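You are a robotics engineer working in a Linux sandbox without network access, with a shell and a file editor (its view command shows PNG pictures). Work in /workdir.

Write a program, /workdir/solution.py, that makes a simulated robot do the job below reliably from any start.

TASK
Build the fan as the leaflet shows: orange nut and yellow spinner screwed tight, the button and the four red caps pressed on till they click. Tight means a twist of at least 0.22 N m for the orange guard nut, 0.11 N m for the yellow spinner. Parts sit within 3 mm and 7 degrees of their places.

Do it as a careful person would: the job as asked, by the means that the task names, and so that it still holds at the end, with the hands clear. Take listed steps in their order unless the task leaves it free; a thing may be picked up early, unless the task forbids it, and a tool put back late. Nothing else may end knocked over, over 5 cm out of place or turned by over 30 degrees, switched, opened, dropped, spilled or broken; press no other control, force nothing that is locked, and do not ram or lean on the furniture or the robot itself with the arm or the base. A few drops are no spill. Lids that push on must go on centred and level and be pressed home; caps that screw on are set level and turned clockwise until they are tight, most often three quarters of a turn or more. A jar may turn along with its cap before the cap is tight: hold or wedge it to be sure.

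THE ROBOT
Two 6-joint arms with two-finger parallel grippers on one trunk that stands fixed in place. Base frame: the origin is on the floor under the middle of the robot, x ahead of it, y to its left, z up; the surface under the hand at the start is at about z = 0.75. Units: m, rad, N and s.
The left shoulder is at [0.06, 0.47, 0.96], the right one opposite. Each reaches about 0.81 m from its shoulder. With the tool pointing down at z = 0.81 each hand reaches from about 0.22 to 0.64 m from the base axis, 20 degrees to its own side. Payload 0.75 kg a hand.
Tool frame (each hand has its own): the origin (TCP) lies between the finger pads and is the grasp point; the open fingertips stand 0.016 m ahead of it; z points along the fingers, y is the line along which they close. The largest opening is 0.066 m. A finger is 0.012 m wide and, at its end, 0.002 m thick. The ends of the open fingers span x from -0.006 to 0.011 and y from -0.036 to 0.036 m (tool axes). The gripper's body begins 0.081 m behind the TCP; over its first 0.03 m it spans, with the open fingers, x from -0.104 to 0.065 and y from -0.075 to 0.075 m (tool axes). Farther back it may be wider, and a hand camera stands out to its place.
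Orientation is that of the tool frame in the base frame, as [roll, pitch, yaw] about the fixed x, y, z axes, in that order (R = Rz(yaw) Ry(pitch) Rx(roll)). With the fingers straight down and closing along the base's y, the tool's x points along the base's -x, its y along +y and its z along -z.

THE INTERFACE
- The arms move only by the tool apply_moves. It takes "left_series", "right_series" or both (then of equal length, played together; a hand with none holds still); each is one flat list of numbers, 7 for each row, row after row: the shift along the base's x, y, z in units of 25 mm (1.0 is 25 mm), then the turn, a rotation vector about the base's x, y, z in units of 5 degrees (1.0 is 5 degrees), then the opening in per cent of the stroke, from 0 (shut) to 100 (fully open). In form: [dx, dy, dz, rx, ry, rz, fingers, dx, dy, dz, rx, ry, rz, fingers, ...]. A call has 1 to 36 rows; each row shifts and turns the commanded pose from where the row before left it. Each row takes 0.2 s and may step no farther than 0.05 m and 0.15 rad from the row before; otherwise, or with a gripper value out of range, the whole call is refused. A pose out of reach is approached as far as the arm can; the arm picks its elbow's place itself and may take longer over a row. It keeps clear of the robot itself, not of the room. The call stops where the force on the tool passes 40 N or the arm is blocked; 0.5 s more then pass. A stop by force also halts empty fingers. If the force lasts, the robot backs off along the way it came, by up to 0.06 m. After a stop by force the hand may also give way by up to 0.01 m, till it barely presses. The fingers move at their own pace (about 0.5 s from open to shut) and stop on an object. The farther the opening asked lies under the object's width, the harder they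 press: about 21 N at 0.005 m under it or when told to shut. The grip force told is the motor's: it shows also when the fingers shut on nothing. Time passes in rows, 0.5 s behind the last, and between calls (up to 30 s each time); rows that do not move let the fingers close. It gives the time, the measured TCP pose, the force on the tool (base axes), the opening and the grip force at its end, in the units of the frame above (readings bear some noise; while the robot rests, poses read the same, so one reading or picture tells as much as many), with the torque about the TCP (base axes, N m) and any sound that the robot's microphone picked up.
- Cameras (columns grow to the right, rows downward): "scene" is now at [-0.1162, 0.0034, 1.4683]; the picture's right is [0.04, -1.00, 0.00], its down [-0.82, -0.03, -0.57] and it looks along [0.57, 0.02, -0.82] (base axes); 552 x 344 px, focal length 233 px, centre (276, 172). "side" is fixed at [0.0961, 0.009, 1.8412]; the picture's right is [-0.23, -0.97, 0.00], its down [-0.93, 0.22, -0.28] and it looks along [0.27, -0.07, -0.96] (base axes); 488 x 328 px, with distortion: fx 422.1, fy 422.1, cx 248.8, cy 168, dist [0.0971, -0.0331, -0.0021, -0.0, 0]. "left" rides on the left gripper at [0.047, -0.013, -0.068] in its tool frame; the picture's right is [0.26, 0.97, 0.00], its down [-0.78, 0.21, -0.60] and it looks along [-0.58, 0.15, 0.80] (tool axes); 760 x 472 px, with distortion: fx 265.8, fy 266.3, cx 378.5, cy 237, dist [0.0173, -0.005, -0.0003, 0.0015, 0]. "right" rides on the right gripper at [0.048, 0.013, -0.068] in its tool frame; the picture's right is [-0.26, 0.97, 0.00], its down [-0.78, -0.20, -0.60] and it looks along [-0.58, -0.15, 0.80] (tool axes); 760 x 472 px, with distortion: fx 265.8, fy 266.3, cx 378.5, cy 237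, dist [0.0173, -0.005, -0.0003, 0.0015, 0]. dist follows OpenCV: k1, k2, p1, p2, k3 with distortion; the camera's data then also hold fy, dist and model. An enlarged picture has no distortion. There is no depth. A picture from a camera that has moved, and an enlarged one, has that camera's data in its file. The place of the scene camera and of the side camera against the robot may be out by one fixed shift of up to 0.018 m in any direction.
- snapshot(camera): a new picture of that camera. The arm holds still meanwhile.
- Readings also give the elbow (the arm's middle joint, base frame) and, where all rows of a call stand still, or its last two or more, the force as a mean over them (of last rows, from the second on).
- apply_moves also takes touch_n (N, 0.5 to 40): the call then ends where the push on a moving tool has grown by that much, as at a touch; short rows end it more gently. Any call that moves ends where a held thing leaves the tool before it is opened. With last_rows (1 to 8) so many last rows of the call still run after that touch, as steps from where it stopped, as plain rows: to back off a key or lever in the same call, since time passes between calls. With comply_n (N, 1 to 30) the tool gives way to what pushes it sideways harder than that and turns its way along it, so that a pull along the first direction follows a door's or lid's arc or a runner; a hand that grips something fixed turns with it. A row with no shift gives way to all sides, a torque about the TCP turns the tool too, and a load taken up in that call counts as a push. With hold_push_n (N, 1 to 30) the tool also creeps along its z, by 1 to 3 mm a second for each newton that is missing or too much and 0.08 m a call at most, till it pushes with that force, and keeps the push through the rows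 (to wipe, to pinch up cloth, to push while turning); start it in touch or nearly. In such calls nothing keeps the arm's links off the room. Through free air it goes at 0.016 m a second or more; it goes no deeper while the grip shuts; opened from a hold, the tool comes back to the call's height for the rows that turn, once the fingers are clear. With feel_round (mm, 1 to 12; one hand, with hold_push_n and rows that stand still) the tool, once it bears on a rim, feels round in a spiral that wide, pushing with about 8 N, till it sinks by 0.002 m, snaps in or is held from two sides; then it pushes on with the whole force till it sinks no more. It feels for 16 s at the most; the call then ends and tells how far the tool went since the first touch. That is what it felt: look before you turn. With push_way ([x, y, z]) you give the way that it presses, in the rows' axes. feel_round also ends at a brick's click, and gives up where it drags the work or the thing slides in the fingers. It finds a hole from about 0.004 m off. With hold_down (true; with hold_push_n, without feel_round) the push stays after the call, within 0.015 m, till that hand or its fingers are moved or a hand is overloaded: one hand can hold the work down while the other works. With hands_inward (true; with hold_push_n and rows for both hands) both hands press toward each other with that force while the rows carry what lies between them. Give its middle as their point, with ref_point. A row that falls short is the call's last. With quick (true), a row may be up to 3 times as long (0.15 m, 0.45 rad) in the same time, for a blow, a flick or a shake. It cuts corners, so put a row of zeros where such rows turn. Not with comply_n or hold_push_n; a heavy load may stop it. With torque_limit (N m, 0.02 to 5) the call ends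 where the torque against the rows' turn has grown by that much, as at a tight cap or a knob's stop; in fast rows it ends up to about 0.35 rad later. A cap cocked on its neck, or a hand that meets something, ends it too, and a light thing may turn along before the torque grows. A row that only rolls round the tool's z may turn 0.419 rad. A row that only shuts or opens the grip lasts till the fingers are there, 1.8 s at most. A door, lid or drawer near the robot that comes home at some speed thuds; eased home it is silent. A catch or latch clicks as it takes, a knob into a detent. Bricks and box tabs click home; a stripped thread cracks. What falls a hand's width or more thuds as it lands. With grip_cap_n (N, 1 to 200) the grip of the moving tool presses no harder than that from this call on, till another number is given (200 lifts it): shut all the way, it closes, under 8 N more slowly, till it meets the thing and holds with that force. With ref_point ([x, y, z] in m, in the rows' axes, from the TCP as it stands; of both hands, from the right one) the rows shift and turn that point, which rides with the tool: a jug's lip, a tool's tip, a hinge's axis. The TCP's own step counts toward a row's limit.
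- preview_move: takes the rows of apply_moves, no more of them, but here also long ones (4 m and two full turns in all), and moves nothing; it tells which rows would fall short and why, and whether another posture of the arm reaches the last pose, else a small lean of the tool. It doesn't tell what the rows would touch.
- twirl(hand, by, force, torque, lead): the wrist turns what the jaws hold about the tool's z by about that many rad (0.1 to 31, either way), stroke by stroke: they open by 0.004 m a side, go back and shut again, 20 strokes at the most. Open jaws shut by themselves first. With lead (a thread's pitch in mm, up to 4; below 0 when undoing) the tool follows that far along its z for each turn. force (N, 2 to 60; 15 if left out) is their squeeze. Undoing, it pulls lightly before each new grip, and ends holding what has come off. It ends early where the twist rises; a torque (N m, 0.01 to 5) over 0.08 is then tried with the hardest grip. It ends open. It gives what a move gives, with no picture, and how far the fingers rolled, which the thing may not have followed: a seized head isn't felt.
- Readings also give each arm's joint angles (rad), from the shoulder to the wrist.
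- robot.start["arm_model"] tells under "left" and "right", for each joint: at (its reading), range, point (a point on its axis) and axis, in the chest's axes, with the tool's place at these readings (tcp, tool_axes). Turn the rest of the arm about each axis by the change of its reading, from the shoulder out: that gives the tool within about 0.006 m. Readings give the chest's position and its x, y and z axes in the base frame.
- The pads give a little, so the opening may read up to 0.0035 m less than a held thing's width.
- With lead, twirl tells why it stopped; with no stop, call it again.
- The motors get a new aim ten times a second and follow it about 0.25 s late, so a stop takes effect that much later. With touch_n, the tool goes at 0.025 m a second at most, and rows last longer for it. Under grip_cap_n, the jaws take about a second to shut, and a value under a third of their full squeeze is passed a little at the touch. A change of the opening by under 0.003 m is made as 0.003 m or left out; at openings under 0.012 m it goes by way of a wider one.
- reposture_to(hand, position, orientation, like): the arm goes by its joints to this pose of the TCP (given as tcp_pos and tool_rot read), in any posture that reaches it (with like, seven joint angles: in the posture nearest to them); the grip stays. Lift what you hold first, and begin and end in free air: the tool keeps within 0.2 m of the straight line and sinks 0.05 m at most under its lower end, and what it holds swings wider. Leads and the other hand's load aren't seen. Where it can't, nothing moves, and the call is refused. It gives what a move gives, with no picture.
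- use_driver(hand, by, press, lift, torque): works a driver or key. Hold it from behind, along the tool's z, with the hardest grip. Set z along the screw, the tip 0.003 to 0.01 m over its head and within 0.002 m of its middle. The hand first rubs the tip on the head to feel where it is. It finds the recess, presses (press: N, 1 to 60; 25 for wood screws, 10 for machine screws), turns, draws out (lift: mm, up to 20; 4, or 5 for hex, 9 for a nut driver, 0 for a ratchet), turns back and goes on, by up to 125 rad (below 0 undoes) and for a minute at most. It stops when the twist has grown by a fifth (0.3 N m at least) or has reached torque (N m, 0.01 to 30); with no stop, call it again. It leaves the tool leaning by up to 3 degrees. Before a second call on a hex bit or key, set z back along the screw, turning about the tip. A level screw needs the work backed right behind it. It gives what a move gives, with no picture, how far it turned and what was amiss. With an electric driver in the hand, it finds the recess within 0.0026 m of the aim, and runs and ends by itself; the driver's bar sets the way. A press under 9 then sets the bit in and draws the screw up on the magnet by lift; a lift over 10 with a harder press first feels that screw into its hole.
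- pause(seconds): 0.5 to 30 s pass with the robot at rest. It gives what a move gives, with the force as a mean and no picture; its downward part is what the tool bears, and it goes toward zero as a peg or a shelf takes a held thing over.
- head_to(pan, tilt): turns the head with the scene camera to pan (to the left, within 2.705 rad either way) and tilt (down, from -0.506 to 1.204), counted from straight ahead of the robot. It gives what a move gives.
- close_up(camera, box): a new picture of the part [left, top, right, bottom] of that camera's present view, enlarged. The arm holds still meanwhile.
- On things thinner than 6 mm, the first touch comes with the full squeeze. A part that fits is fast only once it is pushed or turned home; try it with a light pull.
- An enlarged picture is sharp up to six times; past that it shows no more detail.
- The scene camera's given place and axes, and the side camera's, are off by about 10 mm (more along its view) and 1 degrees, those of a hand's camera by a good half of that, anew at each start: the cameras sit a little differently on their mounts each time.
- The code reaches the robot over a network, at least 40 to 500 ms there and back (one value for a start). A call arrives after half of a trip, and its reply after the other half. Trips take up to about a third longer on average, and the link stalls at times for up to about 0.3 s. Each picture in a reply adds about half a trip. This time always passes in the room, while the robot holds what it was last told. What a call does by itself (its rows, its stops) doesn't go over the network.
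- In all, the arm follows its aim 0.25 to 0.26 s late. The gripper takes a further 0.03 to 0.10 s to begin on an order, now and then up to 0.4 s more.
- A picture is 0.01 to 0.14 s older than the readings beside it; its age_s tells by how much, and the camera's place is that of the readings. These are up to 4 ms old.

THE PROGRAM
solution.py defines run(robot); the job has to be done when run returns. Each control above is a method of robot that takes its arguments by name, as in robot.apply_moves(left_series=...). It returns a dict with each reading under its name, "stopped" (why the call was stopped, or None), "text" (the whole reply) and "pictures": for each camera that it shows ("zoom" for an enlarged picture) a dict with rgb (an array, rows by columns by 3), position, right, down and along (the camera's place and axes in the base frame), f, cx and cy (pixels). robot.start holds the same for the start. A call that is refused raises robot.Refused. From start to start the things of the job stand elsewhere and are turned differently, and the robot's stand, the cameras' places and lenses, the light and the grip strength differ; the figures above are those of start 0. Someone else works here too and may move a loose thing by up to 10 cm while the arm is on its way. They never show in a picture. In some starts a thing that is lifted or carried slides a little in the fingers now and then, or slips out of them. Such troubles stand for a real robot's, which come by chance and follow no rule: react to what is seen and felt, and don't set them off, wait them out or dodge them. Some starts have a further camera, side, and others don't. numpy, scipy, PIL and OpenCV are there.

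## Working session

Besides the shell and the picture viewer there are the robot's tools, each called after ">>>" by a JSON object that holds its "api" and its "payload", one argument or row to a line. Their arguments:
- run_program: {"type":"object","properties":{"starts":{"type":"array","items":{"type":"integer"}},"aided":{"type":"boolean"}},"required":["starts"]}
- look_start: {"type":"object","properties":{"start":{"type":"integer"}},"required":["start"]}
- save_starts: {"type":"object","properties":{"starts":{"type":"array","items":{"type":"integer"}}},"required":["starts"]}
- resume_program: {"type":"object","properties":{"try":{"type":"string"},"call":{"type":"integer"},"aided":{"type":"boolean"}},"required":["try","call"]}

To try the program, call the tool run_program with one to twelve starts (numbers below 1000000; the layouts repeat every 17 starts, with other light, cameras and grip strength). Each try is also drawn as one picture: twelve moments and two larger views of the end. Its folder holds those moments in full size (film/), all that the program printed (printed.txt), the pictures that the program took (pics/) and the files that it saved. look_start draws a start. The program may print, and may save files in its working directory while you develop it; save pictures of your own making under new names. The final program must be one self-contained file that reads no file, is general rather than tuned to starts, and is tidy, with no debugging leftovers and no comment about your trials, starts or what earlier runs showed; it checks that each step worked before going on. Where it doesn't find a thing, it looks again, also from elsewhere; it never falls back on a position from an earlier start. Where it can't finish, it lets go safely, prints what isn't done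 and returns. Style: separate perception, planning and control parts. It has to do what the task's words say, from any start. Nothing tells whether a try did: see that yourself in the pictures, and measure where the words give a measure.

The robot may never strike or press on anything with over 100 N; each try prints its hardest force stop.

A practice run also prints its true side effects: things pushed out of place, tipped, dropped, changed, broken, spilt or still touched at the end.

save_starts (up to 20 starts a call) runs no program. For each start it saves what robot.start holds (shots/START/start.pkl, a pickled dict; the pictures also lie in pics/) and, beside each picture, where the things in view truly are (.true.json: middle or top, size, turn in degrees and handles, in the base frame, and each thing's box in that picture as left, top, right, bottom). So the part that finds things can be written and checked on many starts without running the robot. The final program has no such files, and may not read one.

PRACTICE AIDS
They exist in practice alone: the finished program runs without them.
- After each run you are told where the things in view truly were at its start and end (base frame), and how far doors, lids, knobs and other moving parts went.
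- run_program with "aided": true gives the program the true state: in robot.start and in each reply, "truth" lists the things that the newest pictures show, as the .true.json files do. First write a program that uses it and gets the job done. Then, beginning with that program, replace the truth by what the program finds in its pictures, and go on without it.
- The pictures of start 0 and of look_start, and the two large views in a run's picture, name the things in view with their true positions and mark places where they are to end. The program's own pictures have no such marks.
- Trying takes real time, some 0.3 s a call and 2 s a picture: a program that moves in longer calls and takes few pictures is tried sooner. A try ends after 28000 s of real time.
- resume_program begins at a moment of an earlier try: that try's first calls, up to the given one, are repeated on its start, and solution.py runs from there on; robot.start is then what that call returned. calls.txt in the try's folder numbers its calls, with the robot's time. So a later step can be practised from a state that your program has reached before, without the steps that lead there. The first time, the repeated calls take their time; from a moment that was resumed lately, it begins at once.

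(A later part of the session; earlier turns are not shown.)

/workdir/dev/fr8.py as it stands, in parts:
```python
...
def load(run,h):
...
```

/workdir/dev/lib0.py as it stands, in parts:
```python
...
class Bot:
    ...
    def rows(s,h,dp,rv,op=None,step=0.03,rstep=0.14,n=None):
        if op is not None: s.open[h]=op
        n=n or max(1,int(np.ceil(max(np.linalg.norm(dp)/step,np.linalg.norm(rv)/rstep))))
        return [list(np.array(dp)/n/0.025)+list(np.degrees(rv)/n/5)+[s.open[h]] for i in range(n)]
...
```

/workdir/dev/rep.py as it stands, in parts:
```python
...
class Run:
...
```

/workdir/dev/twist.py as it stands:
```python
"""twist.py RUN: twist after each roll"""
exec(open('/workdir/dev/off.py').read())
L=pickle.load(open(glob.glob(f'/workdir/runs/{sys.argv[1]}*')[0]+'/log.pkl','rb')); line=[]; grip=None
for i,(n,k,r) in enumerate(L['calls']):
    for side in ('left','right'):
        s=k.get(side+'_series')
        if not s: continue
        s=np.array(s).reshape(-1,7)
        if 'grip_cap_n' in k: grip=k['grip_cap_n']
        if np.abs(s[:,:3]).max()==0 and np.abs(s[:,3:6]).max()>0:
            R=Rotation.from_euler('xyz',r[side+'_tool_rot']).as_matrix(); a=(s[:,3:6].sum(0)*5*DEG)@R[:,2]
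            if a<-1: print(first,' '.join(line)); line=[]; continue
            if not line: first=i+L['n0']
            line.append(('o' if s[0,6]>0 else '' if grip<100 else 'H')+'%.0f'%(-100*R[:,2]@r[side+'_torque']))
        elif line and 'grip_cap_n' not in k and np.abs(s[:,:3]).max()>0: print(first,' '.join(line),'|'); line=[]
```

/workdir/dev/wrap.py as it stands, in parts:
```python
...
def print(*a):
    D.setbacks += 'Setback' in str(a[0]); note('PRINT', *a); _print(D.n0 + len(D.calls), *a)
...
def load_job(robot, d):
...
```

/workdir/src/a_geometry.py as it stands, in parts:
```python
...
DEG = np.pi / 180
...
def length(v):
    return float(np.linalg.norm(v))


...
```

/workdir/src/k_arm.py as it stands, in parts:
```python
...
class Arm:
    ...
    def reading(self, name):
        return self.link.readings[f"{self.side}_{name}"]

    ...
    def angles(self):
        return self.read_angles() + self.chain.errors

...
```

```bash
cd /workdir; cat dev/tr.py; python dev/tr.py 058_start0 440 581 1| cut -c1-170 | head -70; python dev/twist.py 058_start0 | tail -30 | cut -c1-250
```

```text
"""tr.py RUN a b [level]: level 0 = acts only, 1 = skills, 2 = all"""
import sys,re,glob
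run=glob.glob(f'/workdir/runs/{sys.argv[1]}*')[0]; a,b=int(sys.argv[2]),int(sys.argv[3]); lv=int(sys.argv[4]) if len(sys.argv)>4 else 1
n=0
for l in open(run+'/trace.txt'):
    m=re.match(r' *(\d+) (.*)',l)
    if m: n=int(m[1]); t=m[2].strip()
    else:
        t=l.strip()
        if lv<2 and 'tilt' in t or t.startswith('board'): continue
    if not a<=n<=b: continue
    t=re.sub(r' +',' ',t).replace('[ ','[').replace(' ]',']').replace('. ',' ').replace('.]',']').replace('-0 ','0 ')
    if lv<2 and re.match(r'(shot|-> True|watch_load|sight_seat|grasp|take|next_transfer|let_go|try_viewpoint|REPLY.*sank and bears.*None|\.hole)',t): continue
    if lv<1 and not re.match(r'(===|PRINT|-> (left|right|no plan)|REFUSED|end|Trace|\w*Error)',t): continue
    if lv<2:
        t=re.sub(r' moved \[[^\]]*\]$','',t); t=re.sub(r' F \[[^\]]* ([^ \]]+)\]',r' Fz \1',t); t=t.replace('(right hand): ','').replace('(left hand): ','')
    print(n,t[:190])
443  0.96/400 spinner [477.9 -199.3 803.5] tilt 1.3 yaw -59.9 err [4.8 5.9 0] tilt 1
443 -> held [6.7 0.1 21.7] [-8.7 0 -56.6] o 26.2
443 bring_home spinner
446  0.95/339 spinner [361.5 -22.4 942.8] tilt 0.3 yaw -15.0 err [2.4 5.5 -1.7] tilt 2
446 -> held [6.7 0.1 21.7] [-8.8 0.2 -56.6] o 26.2
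446 ->
446  0.95/422 rear guard [363.6 -21.5 850.7] tilt 0.3 yaw -119.4 err [2.6 4.6 -1.9] tilt 0 yaw -120.0
447 insert spinner [0 0 0]
453 creep left 0.4 miss [-0.4 0.3 -0.4] turn [-0.3 0 0] Fz 2.9
455  0.94/349 spinner [365.1 -21.8 923.9] tilt 1.5 yaw -15.0 err [2.9 5 -1.6] tilt 1
455 -> held [6.6 0 21.7] [-7.6 0.4 -56.8] o 26.2
455 ->
455  0.96/382 rear guard [363.8 -21.8 850.9] tilt 0.3 yaw -119.3 err [2.7 4.3 -1.7] tilt 0 yaw -120.0
458 creep left -0.2 miss [0.6 2.1 0.2] turn [0.1 0.1 0.3] Fz -2.2
459 push 4.0 0.4 {'feel_round': 4.0} moved [-0.3 2.2 -7.3 0.6 -0.4 0.1] Fz 2.2 ['[-0.0017, -0.0001, -0.005]']
459 -> 0.0054
463 === act 16 cpu 269 wall 1156
463 height_on_seat spinner
465  0.99/405 rear guard [363.2 -21.4 850.5] tilt 0.3 yaw -119.4 err [2.2 4.8 -2.1] tilt 0 yaw -120.0
465  0.99/394 spinner [363.3 -21.6 905.7] tilt 0.8 yaw -119.8 err [2.1 5.4 -2.8] tilt 0
465 -> 0.0052
465 screw_on spinner
465 centre_over right spinner
469  0.97/416 rear guard [363.8 -20.6 850.8] tilt 0.5 yaw -119.3 err [2.6 5.6 -1.8] tilt 0 yaw -120.0
477 creep left -0.9 miss [-0.8 0.3 0.9] turn [-0.4 -0.4 0] Fz 1.6
478 -> [363.4 -20 923.3]
480 shut 26.6
485 shut 26.6
490 shut 26.6
491 REPLY 13 the held thing left the tool; None
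491 PRINT Setback: the right arm stopped: stopped in row 13 the held thing left the tool; the commanded pose is now the measured one.
491 recover
495 === act 17 cpu 270 wall 1187
495 survey
501  0.59/356 front guard [479.2 -373.1 757.3] tilt 0.3 yaw 73.9 err [8 5.8 0.3] tilt 0 yaw -17.0
501  0.95/41 cap [318.6 -367.5 757.1] tilt 0.6 yaw -0.1 err [7.5 3.4 0.1] tilt 0
501  0.98/40 cap [320.1 -286.5 757.2] tilt 0.7 yaw 0.0 err [6.1 3.4 0.2] tilt 0
501  1.00/69 cap [395.4 -229.3 757.2] tilt 0.6 yaw -0.0 err [5.4 4.6 0.2] tilt 0
501  1.00/71 cap [335.4 -222.6 756.9] tilt 0.7 yaw 179.9 err [5.3 3.3 -0.1] tilt 0
501  0.62/510 rear guard [371.1 -20.1 852.6] tilt 0.2 yaw -122.4 err [1 3.9 -0] tilt 0 yaw -133.0
501 -> None
501 height_on_seat spinner
504  0.82/412 rear guard [372.2 -18.3 850.9] tilt 0.5 yaw -123.2 err [2 5.8 -1.7] tilt 0 yaw -133.0
504  0.73/284 spinner [371.6 -18.5 904.6] tilt 1.4 yaw -123.7 err [1.8 6.7 -1.9] tilt 0
504 -> 0.0037
504 screw_on spinner
504 centre_over right spinner
508  0.79/334 rear guard [372.6 -18.8 850.9] tilt 0.5 yaw -123.0 err [2.5 5.3 -1.7] tilt 0 yaw -133.0
516 creep left -1.2 miss [0.2 -0.1 1.2] turn [-0.2 0 -0.1] Fz 1.5
517 -> [372.3 -18.3 923.4]
519 shut 24.8
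524 shut 26.6
529 shut 25.2
534 shut 26.6
539 shut 26.2
544 shut 26.6
549 shut 26.2
550 REPLY 6 the held thing left the tool; None
550 PRINT Setback: the right arm stopped: stopped in row 6 the held thing left the tool; the commanded pose is now the measured one.
550 recover
554 === act 18 cpu 271 wall 1257
554 survey
560  0.57/370 front guard [479.1 -373 757.5] tilt 0.3 yaw 74.1 err [8 6 0.5] tilt 0 yaw -17.0
560  0.91/39 cap [318.6 -367.4 757.1] tilt 0.5 yaw -0.1 err [7.5 3.5 0.1] tilt 0
560  1.00/41 cap [320.2 -286.4 757.2] tilt 0.6 yaw -0.0 err [6.2 3.5 0.2] tilt 0
560  1.00/69 cap [395.5 -229.1 757.2] tilt 0.8 yaw 0.0 err [5.5 4.8 0.2] tilt 0
560  1.00/71 cap [335.5 -222.5 757] tilt 0.8 yaw 179.9 err [5.4 3.4 -0] tilt 0
560  0.63/508 rear guard [379.5 -24.7 852.6] tilt 0.2 yaw -126.0 err [1.4 4.2 0] tilt 0 yaw -138.0
560 -> None
560 height_on_seat spinner
326 o10 16
331 o11 15
336 o8 15
341 o13 16
346 o14 15
351 o13 13
366 o11 12
371 o9 H14 H14 H16 H17 H12 H12 H17 H14 H18 H28 H30 H31 H38 H38 H38 H42 H46 H49 |
478 o12 14
483 o14 15
488 o14 7 |
517 o9 14
522 o9 11
527 o13 13
532 o11 13
537 o13 21
542 o16 16
547 o15 -8 |
574 o10 -8 |
```

```bash
cd /workdir; cat > dev/calls.py <<'EOF'
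"""calls.py RUN a b : readings of the moving arm"""
exec(open('/workdir/dev/rep.py').read())
np.set_printoptions(precision=1,suppress=True,linewidth=200)
r=Run(sys.argv[1]); a,b=int(sys.argv[2]),int(sys.argv[3]); j=load_job(Rb,[d for d in r.L['states'] if d['call']<=a or d is r.L['states'][0]][-1])
for c in range(a,b+1):
    n,k,rep=r.L['calls'][c-r.n0-1]
    side=next((s for s in ('left','right') if s+'_series' in k),None)
    if not side: print(c,n); continue
    j.link.readings=rep; arm=j.arms[side]; t=arm.tool; rows=np.array(k[side+'_series']).reshape(-1,7)
    print(c,side[0],len(rows),'d',rows[:,:3].sum(0)*25,'p',t[:3,3]*1e3,'z',t[:2,2]/DEG,'q6 %.2f o %.1f g %.0f'%(arm.angles[5],arm.opening*1e3,arm.reading('finger_force')),'F',np.array(arm.reading('ft_force')),'tw %.2f'%arm.twist,{a:b for a,b in k.items() if 'series' not in a and a!='push_way'} or '',rep.get('heard') or '',(rep['stopped'] or '')[28:60])
EOF
python dev/calls.py 058_start0 477 492;  python dev/calls.py 058_start0 517 530; python dev/calls.py 058_start0 547 551
```

```text
477 r 1 d [-0.3  0.3 -1.2] p [364.2 -20.3 922.4] z [-0.4  0.4] q6 -2.76 o 40.9 g 0 F [-2.8 -3.6  1.6] tw -0.07   
478 r 1 d [1.3 0.  9.4] p [364.3 -19.2 922.1] z [-0.3  0.7] q6 -2.76 o 40.9 g 0 F [7.  9.9 1.2] tw -0.08   
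479 r 1 d [0. 0. 0.] p [363.2 -18.3 921. ] z [-0.6  0.9] q6 -2.62 o 40.9 g 0 F [ 8.9 13.1  1.1] tw 0.12   
480 r 2 d [0. 0. 0.] p [364.9 -20.6 920.7] z [-0.6  0.6] q6 -2.61 o 26.6 g 5 F [4.9 7.1 0.1] tw 0.08 {'grip_cap_n': 5.5}  
481 r 13 d [0. 0. 0.] p [361.7 -13.5 924.3] z [-0.   1.8] q6 2.58 o 24.8 g 6 F [ 4.9  9.9 -1.8] tw 0.14   
482 r 2 d [0. 0. 0.] p [362.  -17.2 924.4] z [-0.4  1.1] q6 2.59 o 40.9 g 0 F [3.2 5.4 0.5] tw 0.10   
483 r 14 d [0. 0. 0.] p [362.5 -18.4 924.2] z [-0.5  0.9] q6 -2.74 o 40.9 g 0 F [ 1.5  3.4 -1. ] tw -0.11   
484 r 1 d [0. 0. 0.] p [362.4 -18.6 924.3] z [-0.6  0.9] q6 -2.60 o 40.9 g 0 F [-0.8 -0.7 -1.3] tw 0.14   
485 r 2 d [0. 0. 0.] p [362.5 -18.5 924.5] z [-0.6  0.9] q6 -2.60 o 26.6 g 6 F [-1.2 -2.5  0.2] tw 0.12 {'grip_cap_n': 5.5}  
486 r 13 d [0. 0. 0.] p [363.2 -17.9 923.6] z [-0.3  1.1] q6 2.59 o 24.8 g 5 F [ 3.5  6.7 -0.9] tw 0.15   
487 r 2 d [0. 0. 0.] p [363.3 -18.3 923.4] z [-0.3  1. ] q6 2.60 o 40.9 g 0 F [5.9 8.4 1.1] tw 0.15   
488 r 14 d [0. 0. 0.] p [362.3 -19.4 923.7] z [-0.6  0.8] q6 -2.73 o 40.9 g 0 F [-3.3 -3.6 -2.4] tw -0.06   
489 r 1 d [0. 0. 0.] p [363.  -18.8 923.8] z [-0.5  1. ] q6 -2.60 o 40.9 g 0 F [-1.  -3.  -1.8] tw 0.14   
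490 r 2 d [0. 0. 0.] p [360.1 -16.4 923.7] z [-0.7  1.2] q6 -2.60 o 26.6 g 5 F [ 7.9 12.1  4.5] tw 0.09 {'grip_cap_n': 5.5}  
491 r 13 d [0. 0. 0.] p [364.8  -9.1 931.1] z [1.1 3.4] q6 2.60 o 11.9 g 1 F [ 8.2 11.2  0.8] tw 0.07   d): the held thing left the tool
492 r 1 d [0. 0. 0.] p [359.6  -6.8 932. ] z [0.6 3.4] q6 2.60 o 0.0 g 16 F [5.5 9.8 2.4] tw -0.05   
517 r 1 d [ 0.9 -0.5  2.2] p [372.  -18.2 922.1] z [-0.   0.2] q6 -2.76 o 42.0 g 0 F [6.1 9.1 0.5] tw -0.15   
518 r 1 d [0. 0. 0.] p [371.2 -17.5 921.6] z [-0.2  0.4] q6 -2.62 o 42.0 g 0 F [5.3 7.3 0.1] tw 0.09   
519 r 2 d [0. 0. 0.] p [371.6 -19.1 921.7] z [-0.2  0.1] q6 -2.61 o 24.8 g 5 F [4.  7.5 0.9] tw -0.01 {'grip_cap_n': 5.5}  
520 r 13 d [0. 0. 0.] p [371.4 -19.2 921.3] z [-0.2  0. ] q6 2.58 o 24.8 g 6 F [6.  8.2 0.6] tw 0.14   
521 r 2 d [0. 0. 0.] p [371.1 -18.5 921.6] z [-0.4  0.3] q6 2.58 o 40.9 g 0 F [4.5 5.8 0.6] tw 0.08   
522 r 14 d [0. 0. 0.] p [371.7 -18.7 921.9] z [-0.2  0.2] q6 -2.73 o 40.9 g 0 F [ 1.5  1.4 -1.1] tw -0.11   
523 r 1 d [0. 0. 0.] p [371.3 -19.1 922.5] z [-0.3  0.1] q6 -2.60 o 40.9 g 0 F [-2.6 -5.5 -2.7] tw 0.09   
524 r 2 d [0. 0. 0.] p [372.5 -19.1 922.7] z [-0.1  0.2] q6 -2.60 o 26.6 g 6 F [-1.1 -1.7  0.2] tw 0.05 {'grip_cap_n': 5.5}  
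525 r 13 d [0. 0. 0.] p [371.5 -18.4 922.4] z [-0.2  0.4] q6 2.59 o 26.6 g 6 F [ 5.2  7.1 -0.1] tw 0.11   
526 r 2 d [0. 0. 0.] p [371.3 -18.8 922.5] z [-0.3  0.2] q6 2.60 o 40.6 g 0 F [-0.3 -0.7 -2.8] tw 0.11   
527 r 14 d [0. 0. 0.] p [371.9 -18.8 922.4] z [-0.1  0.2] q6 -2.74 o 40.6 g 0 F [4.5 6.1 1.1] tw -0.13   
528 r 1 d [0. 0. 0.] p [372.2 -19.  922.5] z [-0.   0.2] q6 -2.60 o 40.6 g 0 F [ 0.8  0.6 -1.5] tw 0.13   
529 r 2 d [0. 0. 0.] p [372.4 -19.2 921.4] z [-0.1  0.3] q6 -2.60 o 25.2 g 3 F [ 3.9  5.9 -0.8] tw 0.01 {'grip_cap_n': 5.5}  
530 r 13 d [0. 0. 0.] p [371.1 -19.3 921.2] z [-0.3  0.1] q6 2.60 o 25.2 g 4 F [ 0.5 -0.2  0. ] tw 0.13   
547 r 14 d [0. 0. 0.] p [371.9 -19.1 922.6] z [-0.1  0.4] q6 -2.74 o 41.3 g 0 F [4.3 6.3 0.6] tw -0.11   
548 r 1 d [0. 0. 0.] p [371.8 -19.2 921.5] z [-0.2  0.4] q6 -2.60 o 41.3 g 0 F [ 1.2  2.  -1.2] tw 0.15   
549 r 2 d [0. 0. 0.] p [373.7 -22.9 922.1] z [-0.4 -0.2] q6 -2.60 o 26.2 g 5 F [-10.4 -14.9  -1.8] tw 0.09 {'grip_cap_n': 5.5}  
550 r 13 d [0. 0. 0.] p [378.5 -27.7 923.4] z [-0.2 -0.6] q6 -1.06 o 14.0 g 1 F [1.9 2.  1.4] tw -0.08   ): the held thing left the tool;
551 r 1 d [0. 0. 0.] p [383.8 -32.6 922.2] z [-0.  -0.9] q6 -1.07 o 3.2 g 4 F [9.8 7.7 7. ] tw 0.02   
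```

```bash
cd /workdir; cat > dev/strokes.py <<'EOF'
exec(open('/workdir/dev/rep.py').read())
for name in sys.argv[1:]:
    r=Run(name); print(name); line=''; prev=None; C=r.L['calls']
    for i,(n,k,rep) in enumerate(C):
        side=next((s for s in ('left','right') if s+'_series' in k),None)
        if n=='snapshot' and line: print(line); line=''
        if not side or k.get('grip_cap_n',200)>100: continue
        P=[np.array(C[m][2][side+'_tcp_pos'])*1e3 for m in (i-1,i,i+1)]; o=[C[m][2][side+'_opening']*1e3 for m in (i,i+1)]
        if not line: line='  %d '%(i+1+r.n0); p0=P[0]
        line+='| %.0f,%.0f z%+.0f o%.0f>%.0f '%(length((P[1]-P[0])[:2]),length((P[2]-P[1])[:2]),P[2][2]-p0[2],o[0]*10,o[1]*10)
EOF
python dev/strokes.py 058_start{0,1,3,4,5,6,7,8} 054_start0 054_start2
```

```text
058_start0
  328 | 1,0 z+0 o476>476 | 1,1 z+2 o476>476 | 0,1 z+2 o473>462 | 0,1 z+2 o465>462 | 1,1 z+2 o465>465 | 0,1 z+3 o469>469 
  368 | 1,0 z-0 o473>473 
  480 | 3,8 z+3 o266>248 | 0,1 z+3 o266>248 | 4,9 z+10 o266>119 
  519 | 2,0 z-0 o248>248 | 1,1 z+1 o266>266 | 0,1 z-0 o252>252 | 0,1 z+1 o266>266 | 1,4 z+4 o262>238 | 7,6 z+2 o266>262 | 4,7 z+2 o262>140 
058_start1
  403 | 2,1 z+0 o461>461 | 1,1 z-0 o461>461 | 1,2 z+0 o462>462 | 1,2 z+1 o467>467 | 1,2 z+1 o471>471 | 1,1 z+1 o476>474 | 1,2 z+1 o474>474 
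  556 | 1,4 z-0 o262>247 | 3,0 z+0 o265>265 
  577 | 1,1 z-1 o262>253 | 0,0 z-0 o262>262 | 1,1 z-0 o265>264 | 1,1 z-0 o264>262 | 1,1 z+0 o267>265 
058_start3
  300 | 0,1 z+1 o462>462 | 0,0 z+3 o468>468 
  320 | 1,2 z+1 o472>463 | 1,1 z+1 o469>468 | 1,0 z+1 o470>468 | 2,1 z+2 o472>473 | 2,0 z+2 o475>475 
  464 | 1,1 z+0 o253>251 | 1,1 z-0 o266>267 | 2,1 z+0 o258>251 | 1,2 z+1 o265>266 | 2,1 z+1 o263>263 | 1,3 z+1 o262>262 | 1,1 z+1 o267>262 
058_start4
  323 | 1,2 z-0 o474>474 | 1,1 z-1 o470>462 | 0,1 z-1 o462>462 | 1,1 z-0 o466>462 | 2,1 z-0 o470>470 | 1,1 z-1 o474>474 | 2,1 z-1 o474>474 
058_start5
  349 | 2,1 z+1 o462>462 | 1,1 z+2 o464>462 
  368 | 1,0 z-0 o466>464 
  402 | 1,4 z+1 o467>462 | 2,1 z+1 o464>464 | 2,2 z+1 o466>462 | 2,2 z+1 o466>466 | 1,25 z+4 o469>265 
058_start6
  245 | 2,1 z-0 o476>465 | 2,3 z+0 o461>461 | 2,2 z+1 o463>461 
  269 | 1,0 z+0 o465>464 | 0,0 z+1 o467>465 | 1,3 z+2 o467>467 | 0,1 z+2 o471>471 
  394 | 2,0 z+0 o268>263 
  407 | 2,1 z-0 o254>254 | 3,2 z-0 o267>267 | 3,1 z-0 o263>264 | 3,2 z+0 o265>264 | 3,1 z-0 o261>263 | 2,0 z-0 o261>263 
058_start7
  423 | 1,2 z-0 o475>475 | 1,2 z+0 o469>472 | 1,2 z+0 o465>462 | 1,2 z+1 o462>459 | 1,0 z+1 o462>462 | 0,0 z+2 o465>465 | 0,1 z+2 o469>465 
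058_start8
  353 | 1,1 z+0 o462>461 | 1,1 z+1 o461>461 | 0,1 z+1 o466>462 | 0,1 z+0 o467>467 | 1,0 z-0 o473>473 | 1,0 z-0 o474>474 | 1,1 z-1 o474>474 
  497 | 0,2 z+0 o253>252 
  513 | 2,1 z+0 o265>265 | 1,1 z+0 o262>262 | 1,1 z-1 o264>264 | 1,2 z+1 o262>262 
  565 | 0,1 z+1 o260>260 
054_start0
  232 | 2,3 z-1 o465>465 | 1,2 z-0 o465>465 | 2,3 z-1 o462>462 
  265 | 3,1 z-0 o465>465 
  344 | 3,1 z+2 o473>473 
  419 | 1,1 z+0 o476>476 
  545 | 2,4 z+0 o262>259 
  619 | 1,1 z+0 o266>266 
  636 | 1,0 z+0 o262>262 | 1,2 z-0 o262>262 | 1,2 z+0 o262>262 | 1,2 z+0 o262>262 | 1,1 z+0 o266>262 
054_start2
  353 | 0,1 z+0 o464>464 | 1,0 z+0 o460>460 | 1,1 z+1 o464>464 | 0,0 z+1 o464>464 | 1,1 z+3 o464>460 | 0,0 z+2 o464>464 
  473 | 1,0 z+0 o468>468 
```

```bash
cd /workdir; python dev/tr.py 058_start5 364 453 1| cut -c1-150 | grep -v " cap \| propeller\| spinner\| front" | head -50; python dev/calls.py 058_start5 374 379;  python dev/calls.py 058_start5 416 423
```

```text
365 creep left -0.1 miss [0.4 -0.9 0.1] turn [-0.1 -0.4 0.1] Fz 3.6
366 -> [458.5 -104.2 876.8]
368 shut 46.6
371 centre_over right nut
374  0.93/472 rear guard [459 -104.3 851.5] tilt 1.0 yaw -157.9 err [3.6 -4.4 -0.1] tilt 1 yaw -67.0
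379 creep left 9.6 miss [-0.9 1.3 -9.6] turn [-0.5 0.5 0.5] Fz 0.8
379 PRINT Setback: the fingers did not get round the nut.
379 recover
383 === act 13 cpu 135 wall 813
383 survey
388  0.90/840 rear guard [458 -104.1 852.3] tilt 0.9 yaw -157.8 err [2.6 -4.2 0.7] tilt 1 yaw -67.0
388 -> None
388 height_on_seat nut
391  0.90/504 rear guard [458.2 -104.3 851.2] tilt 0.9 yaw -157.8 err [2.8 -4.5 -0.4] tilt 1 yaw -67.0
391  0.96/486 nut [458.5 -104.4 857.2] tilt 1.3 yaw -157.1 err [2.3 -4.4 -0.8] tilt 1
391 -> 0.0029
391 screw_on nut
391 centre_over right nut
394  0.90/504 rear guard [458.9 -104.3 851.6] tilt 0.9 yaw -157.9 err [3.5 -4.4 -0] tilt 1 yaw -67.0
399 creep left 0.1 miss [0.7 -0.4 -0.1] turn [0.4 0 0.1] Fz 3.7
400 -> [458.5 -104.4 877.2]
402 shut 46.7
407 shut 46.4
412 shut 46.6
417 shut 46.6
422 shut 46.9
423 REPLY 12 the held thing left the tool; None
423 PRINT Setback: the right arm stopped: stopped in row 12 the held thing left the tool; the commanded pose is now the measured one.
423 recover
427 === act 14 cpu 136 wall 887
427 survey
433  0.73/674 rear guard [456.1 -104 852.3] tilt 1.1 yaw -159.5 err [1.6 -4.1 0.7] tilt 1 yaw -77.0
433 -> None
433 height_on_seat nut
436  0.81/463 rear guard [456.5 -104.4 851.2] tilt 1.1 yaw -160.0 err [2 -4.5 -0.4] tilt 1 yaw -77.0
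436  0.96/348 nut [456.2 -103.9 853.6] tilt 1.3 yaw -158.6 err [2.1 -4.8 -1.4] tilt 1
436 -> -0.0007
436 screw_on nut
436 centre_over right nut
439  0.85/505 rear guard [457.4 -104.3 851.1] tilt 1.0 yaw -160.3 err [2.9 -4.5 -0.5] tilt 1 yaw -77.0
445 creep left 0.2 miss [0.8 -1 -0.2] turn [-0.1 -0.1 -0.1] Fz 3
446 -> [456.9 -104.5 876.7]
448 shut 46.7
449 REPLY 11 the held thing left the tool; None
449 PRINT Setback: the right arm stopped: stopped in row 11 the held thing left the tool; the commanded pose is now the measured one.
449 recover
453 === act 15 cpu 137 wall 916
453 end cpu 137 wall 916
374 close_up
375 r 2 d [  2.7  -6.  -17.6] p [ 459.7 -104.6  892.5] z [0.8 0.3] q6 -2.75 o 61.4 g 0 F [10.8  9.9  0.6] tw 0.13   
376 r 1 d [-0.6  0.1 -4. ] p [ 459.7 -105.5  890.1] z [0.5 0.5] q6 -2.75 o 61.4 g 0 F [8.9 9.1 1.6] tw 0.04   
377 r 1 d [-0.6  0.7 -4. ] p [ 460.1 -105.6  889.2] z [0.6 0.6] q6 -2.75 o 61.4 g 0 F [ 0.1 -0.1  0.4] tw 0.09   
378 r 1 d [-0.9  0.7 -4. ] p [ 460.1 -105.1  888.8] z [0.7 0.7] q6 -2.75 o 61.4 g 0 F [5.1 5.6 2.4] tw 0.13   
379 r 1 d [-0.9  0.4 -4. ] p [ 459.5 -105.7  886.7] z [0.5 0.5] q6 -2.74 o 61.4 g 0 F [-4.5 -3.7  0.8] tw 0.04   
416 r 1 d [0. 0. 0.] p [ 458.  -104.   878.3] z [ 0.  -0.4] q6 -2.60 o 61.4 g 0 F [4.9 4.3 0.9] tw 0.15   
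417 r 2 d [0. 0. 0.] p [ 458.9 -105.3  878.1] z [ 0.  -0.5] q6 -2.59 o 46.6 g 6 F [7.9 6.5 3.1] tw -0.04 {'grip_cap_n': 5.5}  
418 r 13 d [0. 0. 0.] p [ 456.9 -103.8  877.9] z [-0.2 -0.4] q6 2.60 o 46.6 g 6 F [4.9 5.  0.7] tw 0.15   
419 r 2 d [0. 0. 0.] p [ 456.4 -104.3  877.9] z [-0.3 -0.6] q6 2.60 o 61.5 g 0 F [-6.3 -6.3 -0.2] tw -0.01   
420 r 14 d [0. 0. 0.] p [ 457.  -103.7  878. ] z [-0.2 -0.4] q6 -2.73 o 61.5 g 0 F [4.8 6.3 0.1] tw -0.04   
421 r 1 d [0. 0. 0.] p [ 457.4 -104.8  877.9] z [-0.1 -0.7] q6 -2.60 o 61.5 g 0 F [ 0.3 -0.2 -0.9] tw 0.14   
422 r 2 d [0. 0. 0.] p [ 458.4 -105.7  878.2] z [-0.  -0.7] q6 -2.59 o 46.9 g 6 F [4.6 2.1 0.2] tw 0.14 {'grip_cap_n': 5.5}  
423 r 13 d [0. 0. 0.] p [444.8 -84.4 880.6] z [0.2 1. ] q6 1.95 o 26.5 g 2 F [-2.  -0.4 -1.7] tw 0.03   d): the held thing left the tool
```

```bash
cd /workdir; python dev/tr.py 058_start8 195 222 1| cut -c1-170; python dev/calls.py 058_start8 209 219 | cut -c1-170; python dev/calls.py 058_start8 328 329 | cut -c1-200;  python dev/calls.py 058_start8 540 544 | cut -c1-150; python dev/twist.py 058_start{1,3,4,6,7,8} | grep H | cut -c1-200
```

```text
196 .s 0.85/523 nut [636.4 -194.8 755.4] tilt 0.4 yaw -0.0 err [9.5 -1.7 -1.6] tilt 0
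196  0.85/520 nut [636.8 -194.6 754.9] tilt 0.4 yaw 0.7 err [9.8 -1.6 -2] tilt 0
196 === act 5 cpu 81 wall 463
196 -> left foot [594.5 8.7 757.3] tilt 0.5 yaw -179.3 err [10.4 -3.3 0.4] tilt 0 tilt 38 cost 3.6 to [468 -85.5 757]
196 drag left foot [594.5 8.7 757.3] tilt 0.5 yaw -179.3 err [10.4 -3.3 0.4] tilt 0 tilt 38 cost 3.6 to [468 -85.5 757]
200  0.77/129 foot [594.1 9.3 756.1] tilt 0.7 yaw -178.1 err [9.8 -3.6 -0.9] tilt 0
207 creep left -0.7 miss [-0.5 0 0.5] turn [0.5 -0.2 0.1] Fz 0.4
208 shut 26.4
217 REPLY 2 the force on the tool passed its limit at 40 N (the readings are from after the stop); None
217 PRINT Setback: the left arm stopped: stopped in row 2 the force on the tool passed its limit at 40 N (the readings are from after the stop); the commanded pose is now
217 recover
221 === act 6 cpu 83 wall 492
221 survey
209 l 1 d [0. 0. 7.] p [590.   11.  876.1] z [ 30.7 -16.2] q6 -0.37 o 26.4 g 34 F [-14.2  15.3  -1. ] tw 0.02   
210 l 1 d [0. 0. 7.] p [589.4  13.8 876.3] z [ 30.1 -15.5] q6 -0.36 o 26.4 g 33 F [-15.2  14.9  -5.2] tw 0.11   
211 l 1 d [0. 0. 7.] p [588.8  14.5 877.4] z [ 29.8 -15.2] q6 -0.35 o 26.4 g 33 F [-12.2  13.7  -6.3] tw 0.15   
212 l 1 d [0. 0. 7.] p [587.4  15.1 879.1] z [ 29.3 -14.9] q6 -0.34 o 26.4 g 33 F [-16.3  16.   -9. ] tw 0.03   
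213 l 1 d [0. 0. 7.] p [587.1  15.5 881.3] z [ 29.1 -14.7] q6 -0.33 o 26.4 g 33 F [-10.4  10.3  -9.9] tw 0.01   
214 l 2 d [ -7.7 -12.6  -1.5] p [589.4  11.4 877.8] z [ 30.8 -17.4] q6 -0.33 o 26.4 g 33 F [ 19.1 -18.4  -7.7] tw -0.05   
215 l 3 d [-19.5 -15.5   2. ] p [572.9  -2.4 875.8] z [ 29.1 -19.3] q6 -0.27 o 26.4 g 33 F [ 21.1 -19.4  -8.2] tw -0.25   
216 l 2 d [-14.2  -9.8   4. ] p [561.4 -10.1 875.6] z [ 27.8 -21.2] q6 -0.20 o 26.4 g 33 F [ 26.5 -24.7 -11.3] tw -0.18   
217 l 2 d [-13.1  -9.6   4.2] p [550.8 -19.9 875.7] z [ 27.1 -22.4] q6 -0.16 o 26.4 g 34 F [ 5.3 -5.7  0.6] tw -0.30   : the force on the tool passed i
218 l 1 d [0. 0. 0.] p [550.9 -19.9 875.7] z [ 27.1 -22.4] q6 -0.16 o 26.4 g 33 F [-1.6  0.7  1.8] tw -0.28   
219 l 2 d [0. 0. 0.] p [553.5 -17.3 876.1] z [ 27.2 -22.3] q6 -0.16 o 34.3 g 0 F [ 0.1 -0.9  0.5] tw -0.12   
328 r 1 d [0. 0. 0.] p [463.9 -86.5 883. ] z [17.1 14.4] q6 0.07 o 45.4 g 33 F [ -2.3 -10.6   5.8] tw -0.01   
329 r 2 d [0. 0. 0.] p [463.7 -86.6 882.6] z [16.9 14.3] q6 0.07 o 55.4 g 0 F [-2.2 -0.8  0.2] tw -0.01   
540 r 1 d [ 0.2  0.  -1.2] p [463.7 -85.6 925.9] z [0.5 0.4] q6 -2.75 o 41.1 g 0 F [ 7.9  7.3 -0.8] tw 0.13   
541 r 1 d [ 0.2  0.  -1.2] p [462.5 -85.8 926.2] z [0.2 0.4] q6 -2.75 o 41.1 g 0 F [-0.7 -1.  -2.4] tw 0.12   
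542 r 1 d [ 0.9  0.1 -1.2] p [462.6 -85.4 927.7] z [0.2 0.4] q6 -2.75 o 41.1 g 0 F [-9.8 -9.6 -4.1] tw 0.05   
543 r 1 d [ 0.9 -0.1 -2.2] p [464.  -85.  927.8] z [0.5 0.7] q6 -2.75 o 41.1 g 0 F [-0.1  1.   0.6] tw 0.06   
544 r 1 d [ 0.  -0.3 -2.2] p [465.  -84.6 927.9] z [0.8 0.9] q6 -2.75 o 41.1 g 0 F [5.3 4.7 2.2] tw 0.05   
445 o13 H14 H13 H9 H11 H12 H11 H14 H16 H19 H24 H23 H24 H27 H28 H33 H36 H37 H38 H40 H50 |
600 o10 H10 H12 H7 H6 H11 H8 H10 H9 H10 H13 H9 H13 H14 H15 H11 H10 H20 H19 H20 H23 H25 H23 H25 H30 H26 H25 H33 |
```

```bash
cd /workdir; python - <<'EOF'
import pickle
L=pickle.load(open('/workdir/runs/058_start8/log.pkl','rb')); t=L['calls'][328][2]['text']; print([l for l in t.split('\n') if 'reach' in l])
EOF
python dev/tr.py 058_start4 438 466 1| cut -c1-190; python dev/calls.py 058_start4 455 462 | cut -c1-190;  python dev/tr.py 058_start7 541 561 1| cut -c1-190; python dev/calls.py 058_start7 550 557 | cut -c1-190
```

```text
["right hand out of reach, approached as far as the arm can: row 1 (row 1: the arm can't take that pose from this posture; short by 0.0 m and 0.052 rad)"]
441  0.92/344 spinner [512 312.4 801.6] tilt 2.2 yaw 42.5 err [4.3 2.1 0] tilt 1
441 -> held [2.4 0.1 20.8] [-2.5 -0.5 -57.2] o 25.9
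441 bring_home spinner
444  0.87/292 spinner [370.8 67.3 945.7] tilt 0.8 yaw 17.3 err [6.9 -0.7 -0.8] tilt 2
444 -> held [2.4 0 20.6] [-2 -0.2 -57.3] o 25.9
444 ->
444  0.98/411 rear guard [372.2 68.8 851.1] tilt 0.3 yaw -37.3 err [6.2 0.7 -1.5] tilt 0 yaw 142.0
445 insert spinner [0 0 0]
450 creep left -1.2 miss [1 0.8 1.2] turn [0.3 -0.1 0.1] Fz 3.3
452  0.88/302 spinner [371.5 67.4 923] tilt 0.6 yaw 7.1 err [6.6 0.5 -1.5] tilt 2
452 -> held [2.6 -0.1 20.4] [-1.7 0.1 -57.3] o 25.9
452 ->
452  0.97/330 rear guard [372.3 68.9 850.9] tilt 0.2 yaw -37.3 err [6.3 0.8 -1.7] tilt 0 yaw 142.0
455 creep left -0.2 miss [0.2 -1.3 0.2] turn [-0.2 -0.3 -0.2] Fz 0.8
456 push 4.0 0.4 {'feel_round': 4.0} moved [-0.8 -2.1 -7.9 -0.7 0.1 -0.8] Fz 12.1 ['[-0.001, -0.0006, -0.0013]']
456 -> 0.0049
460 === act 17 cpu 191 wall 1100
460 height_on_seat spinner
462  0.87/285 rear guard [370.4 69.3 850.6] tilt 1.1 yaw -38.7 err [6.4 0.8 -2] tilt 0 yaw 141.0
462  0.00/0 spinner [370.4 68.2 905.5] tilt 1.1 yaw -39.4 err [14.4 -50 29] tilt 155
466  0.95/403 rear guard [370.3 68.7 850.4] tilt 0.2 yaw -38.7 err [6.4 0.7 -2.2] tilt 0 yaw 141.0
466  0.00/0 spinner [370.5 68.6 905.3] tilt 0.2 yaw -39.4 err [14.5 -49.4 28.8] tilt 155
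466 PRINT Setback: the spinner is not on its seat.
466 recover
466 === act 18 cpu 192 wall 1105
466 survey
455 l 1 d [ 0.2  0.6 -2.3] p [373.5  68.5 934.2] z [ 0.9 -0.8] q6 -0.03 o 25.9 g 21 F [-2.2  2.4  0.8] tw -0.08   
456 l 2 d [0. 0. 0.] p [372.7  66.4 926.3] z [ 0.8 -1.5] q6 -0.02 o 25.5 g 22 F [-5.3  0.8 12.1] tw 0.06 {'hold_push_n': 4.0, 'feel_round': 4.0}  
457 l 1 d [0. 0. 0.] p [372.7  66.4 926.3] z [ 0.9 -1.5] q6 -0.02 o 25.5 g 21 F [-5.2 -0.7 11.2] tw 0.07   
458 l 2 d [0. 0. 0.] p [377.2  69.  920.1] z [ 0.6 -1.3] q6 -0.02 o 35.5 g 2 F [-2.7 -0.7  4.6] tw 0.10   
459 l 3 d [ 0.3  1.  28.8] p [375.1  74.2 925.8] z [-0.2  0.1] q6 -0.02 o 35.2 g 1 F [-0.8 -2.4 -7.2] tw 0.07   
460 l 3 d [-1.6  2.9 34.9] p [381.3  80.1 963.9] z [ 0.3 -0.1] q6 -0.01 o 34.8 g 0 F [ 0.6  0.  -4.5] tw 0.12   
461 snapshot
462 close_up
544 creep left -1.6 miss [1 -0.5 1.6] turn [-0.2 0 -0.1] Fz 2.6
546  0.80/307 spinner [402.6 -69.7 923.1] tilt 0.3 yaw 152.1 err [2.7 1.3 -6.4] tilt 11
546  0.80/306 spinner [402.6 -69.7 923] tilt 0.8 yaw 153.2 err [2.7 1.4 -6.5] tilt 11
546 -> held [-1.4 0.2 26.1] [8.5 -9.5 -55.9] o 25.4
546 ->
546  0.94/316 rear guard [404.3 -70.5 852.5] tilt 0.2 yaw -28.4 err [0.3 -1.5 -0.1] tilt 0 yaw -118.0
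550 creep left -1.1 miss [0.7 -0.3 1.1] turn [-0.3 -0.4 -0.2] Fz 2.4
551 push 4.0 0.4 {'feel_round': 4.0} moved [2.4 3.1 -11.5 0 -0.6 -2.7] Fz 9 ['[0.0016, 0.0027, -0.0029]']
551 -> 0.0004
555 === act 19 cpu 311 wall 1271
555 height_on_seat spinner
557  0.70/286 rear guard [409.4 -67.5 852.6] tilt 0.1 yaw -28.4 err [0.3 -1.5 0] tilt 0 yaw -122.0
557  0.00/0 spinner [409.3 -67.5 903] tilt 0.1 yaw -30.9 err [39.3 -1.5 44.5] tilt 87
561  0.63/248 rear guard [409.3 -67.5 852.4] tilt 0.2 yaw -29.2 err [0.4 -1.5 -0.2] tilt 0 yaw -122.0
561  0.00/0 spinner [409.4 -67.5 902.8] tilt 0.2 yaw -31.7 err [39.5 -1.5 44.3] tilt 87
561 PRINT Setback: the spinner is not on its seat.
561 recover
561 === act 20 cpu 311 wall 1276
561 survey
550 r 1 d [ 0.2 -0.7 -1.7] p [399.7 -67.5 940.1] z [ 8.5 -9. ] q6 -0.53 o 25.4 g 30 F [0.9 3.7 2.4] tw 0.10   
551 r 2 d [0. 0. 0.] p [402.1 -64.3 928.6] z [ 8.7 -9.4] q6 -0.48 o 25.4 g 29 F [ -7.4 -13.4   9. ] tw 0.09 {'hold_push_n': 4.0, 'feel_round': 4.0}  
552 r 1 d [0. 0. 0.] p [402.1 -64.2 928.5] z [ 8.7 -9.4] q6 -0.48 o 25.4 g 29 F [ -7.4 -13.    9.2] tw 0.11   
553 r 2 d [0. 0. 0.] p [399.8 -60.3 917.5] z [ 8.2 -9.6] q6 -0.47 o 35.6 g 1 F [2.3 0.3 3.1] tw 0.09   
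554 r 4 d [-5.6  4.7 25.2] p [393.1 -57.1 930.1] z [  7.6 -10.2] q6 -0.48 o 35.3 g 0 F [-1.  -4.1 -3.7] tw -0.05   
555 r 5 d [-5.7  3.9 22.3] p [385.6 -49.9 963.1] z [  7.5 -10. ] q6 -0.49 o 35.3 g 0 F [ -8.5 -13.8  -2.5] tw -0.06   
556 snapshot
557 close_up
```

```bash
cd /workdir; ls; wc -l src/*; ls runs 2>/dev/null | tail -20
```

```text
dev
pics
runs
shots
solution.py
src
start0
tmp
   141 src/a_geometry.py
    73 src/b_mesh.py
   125 src/c_shapes.py
   111 src/d_kin.py
   118 src/d_world.py
   236 src/e_vision.py
   122 src/f_search.py
   224 src/f_track.py
    70 src/f_unseated.py
   131 src/g_calibration.py
   129 src/h_room.py
   289 src/i_holds.py
   164 src/j_station.py
   196 src/k_arm.py
   175 src/l_crew.py
   306 src/m_skills.py
   132 src/n_job.py
  2742 total
051_start2
051_start5
052_start0
053_start0
053_start2
053_start5
054_start0
054_start2
054_start5
055_start0
056_start0
057_start0
058_start0
058_start1
058_start3
058_start4
058_start5
058_start6
058_start7
058_start8
```

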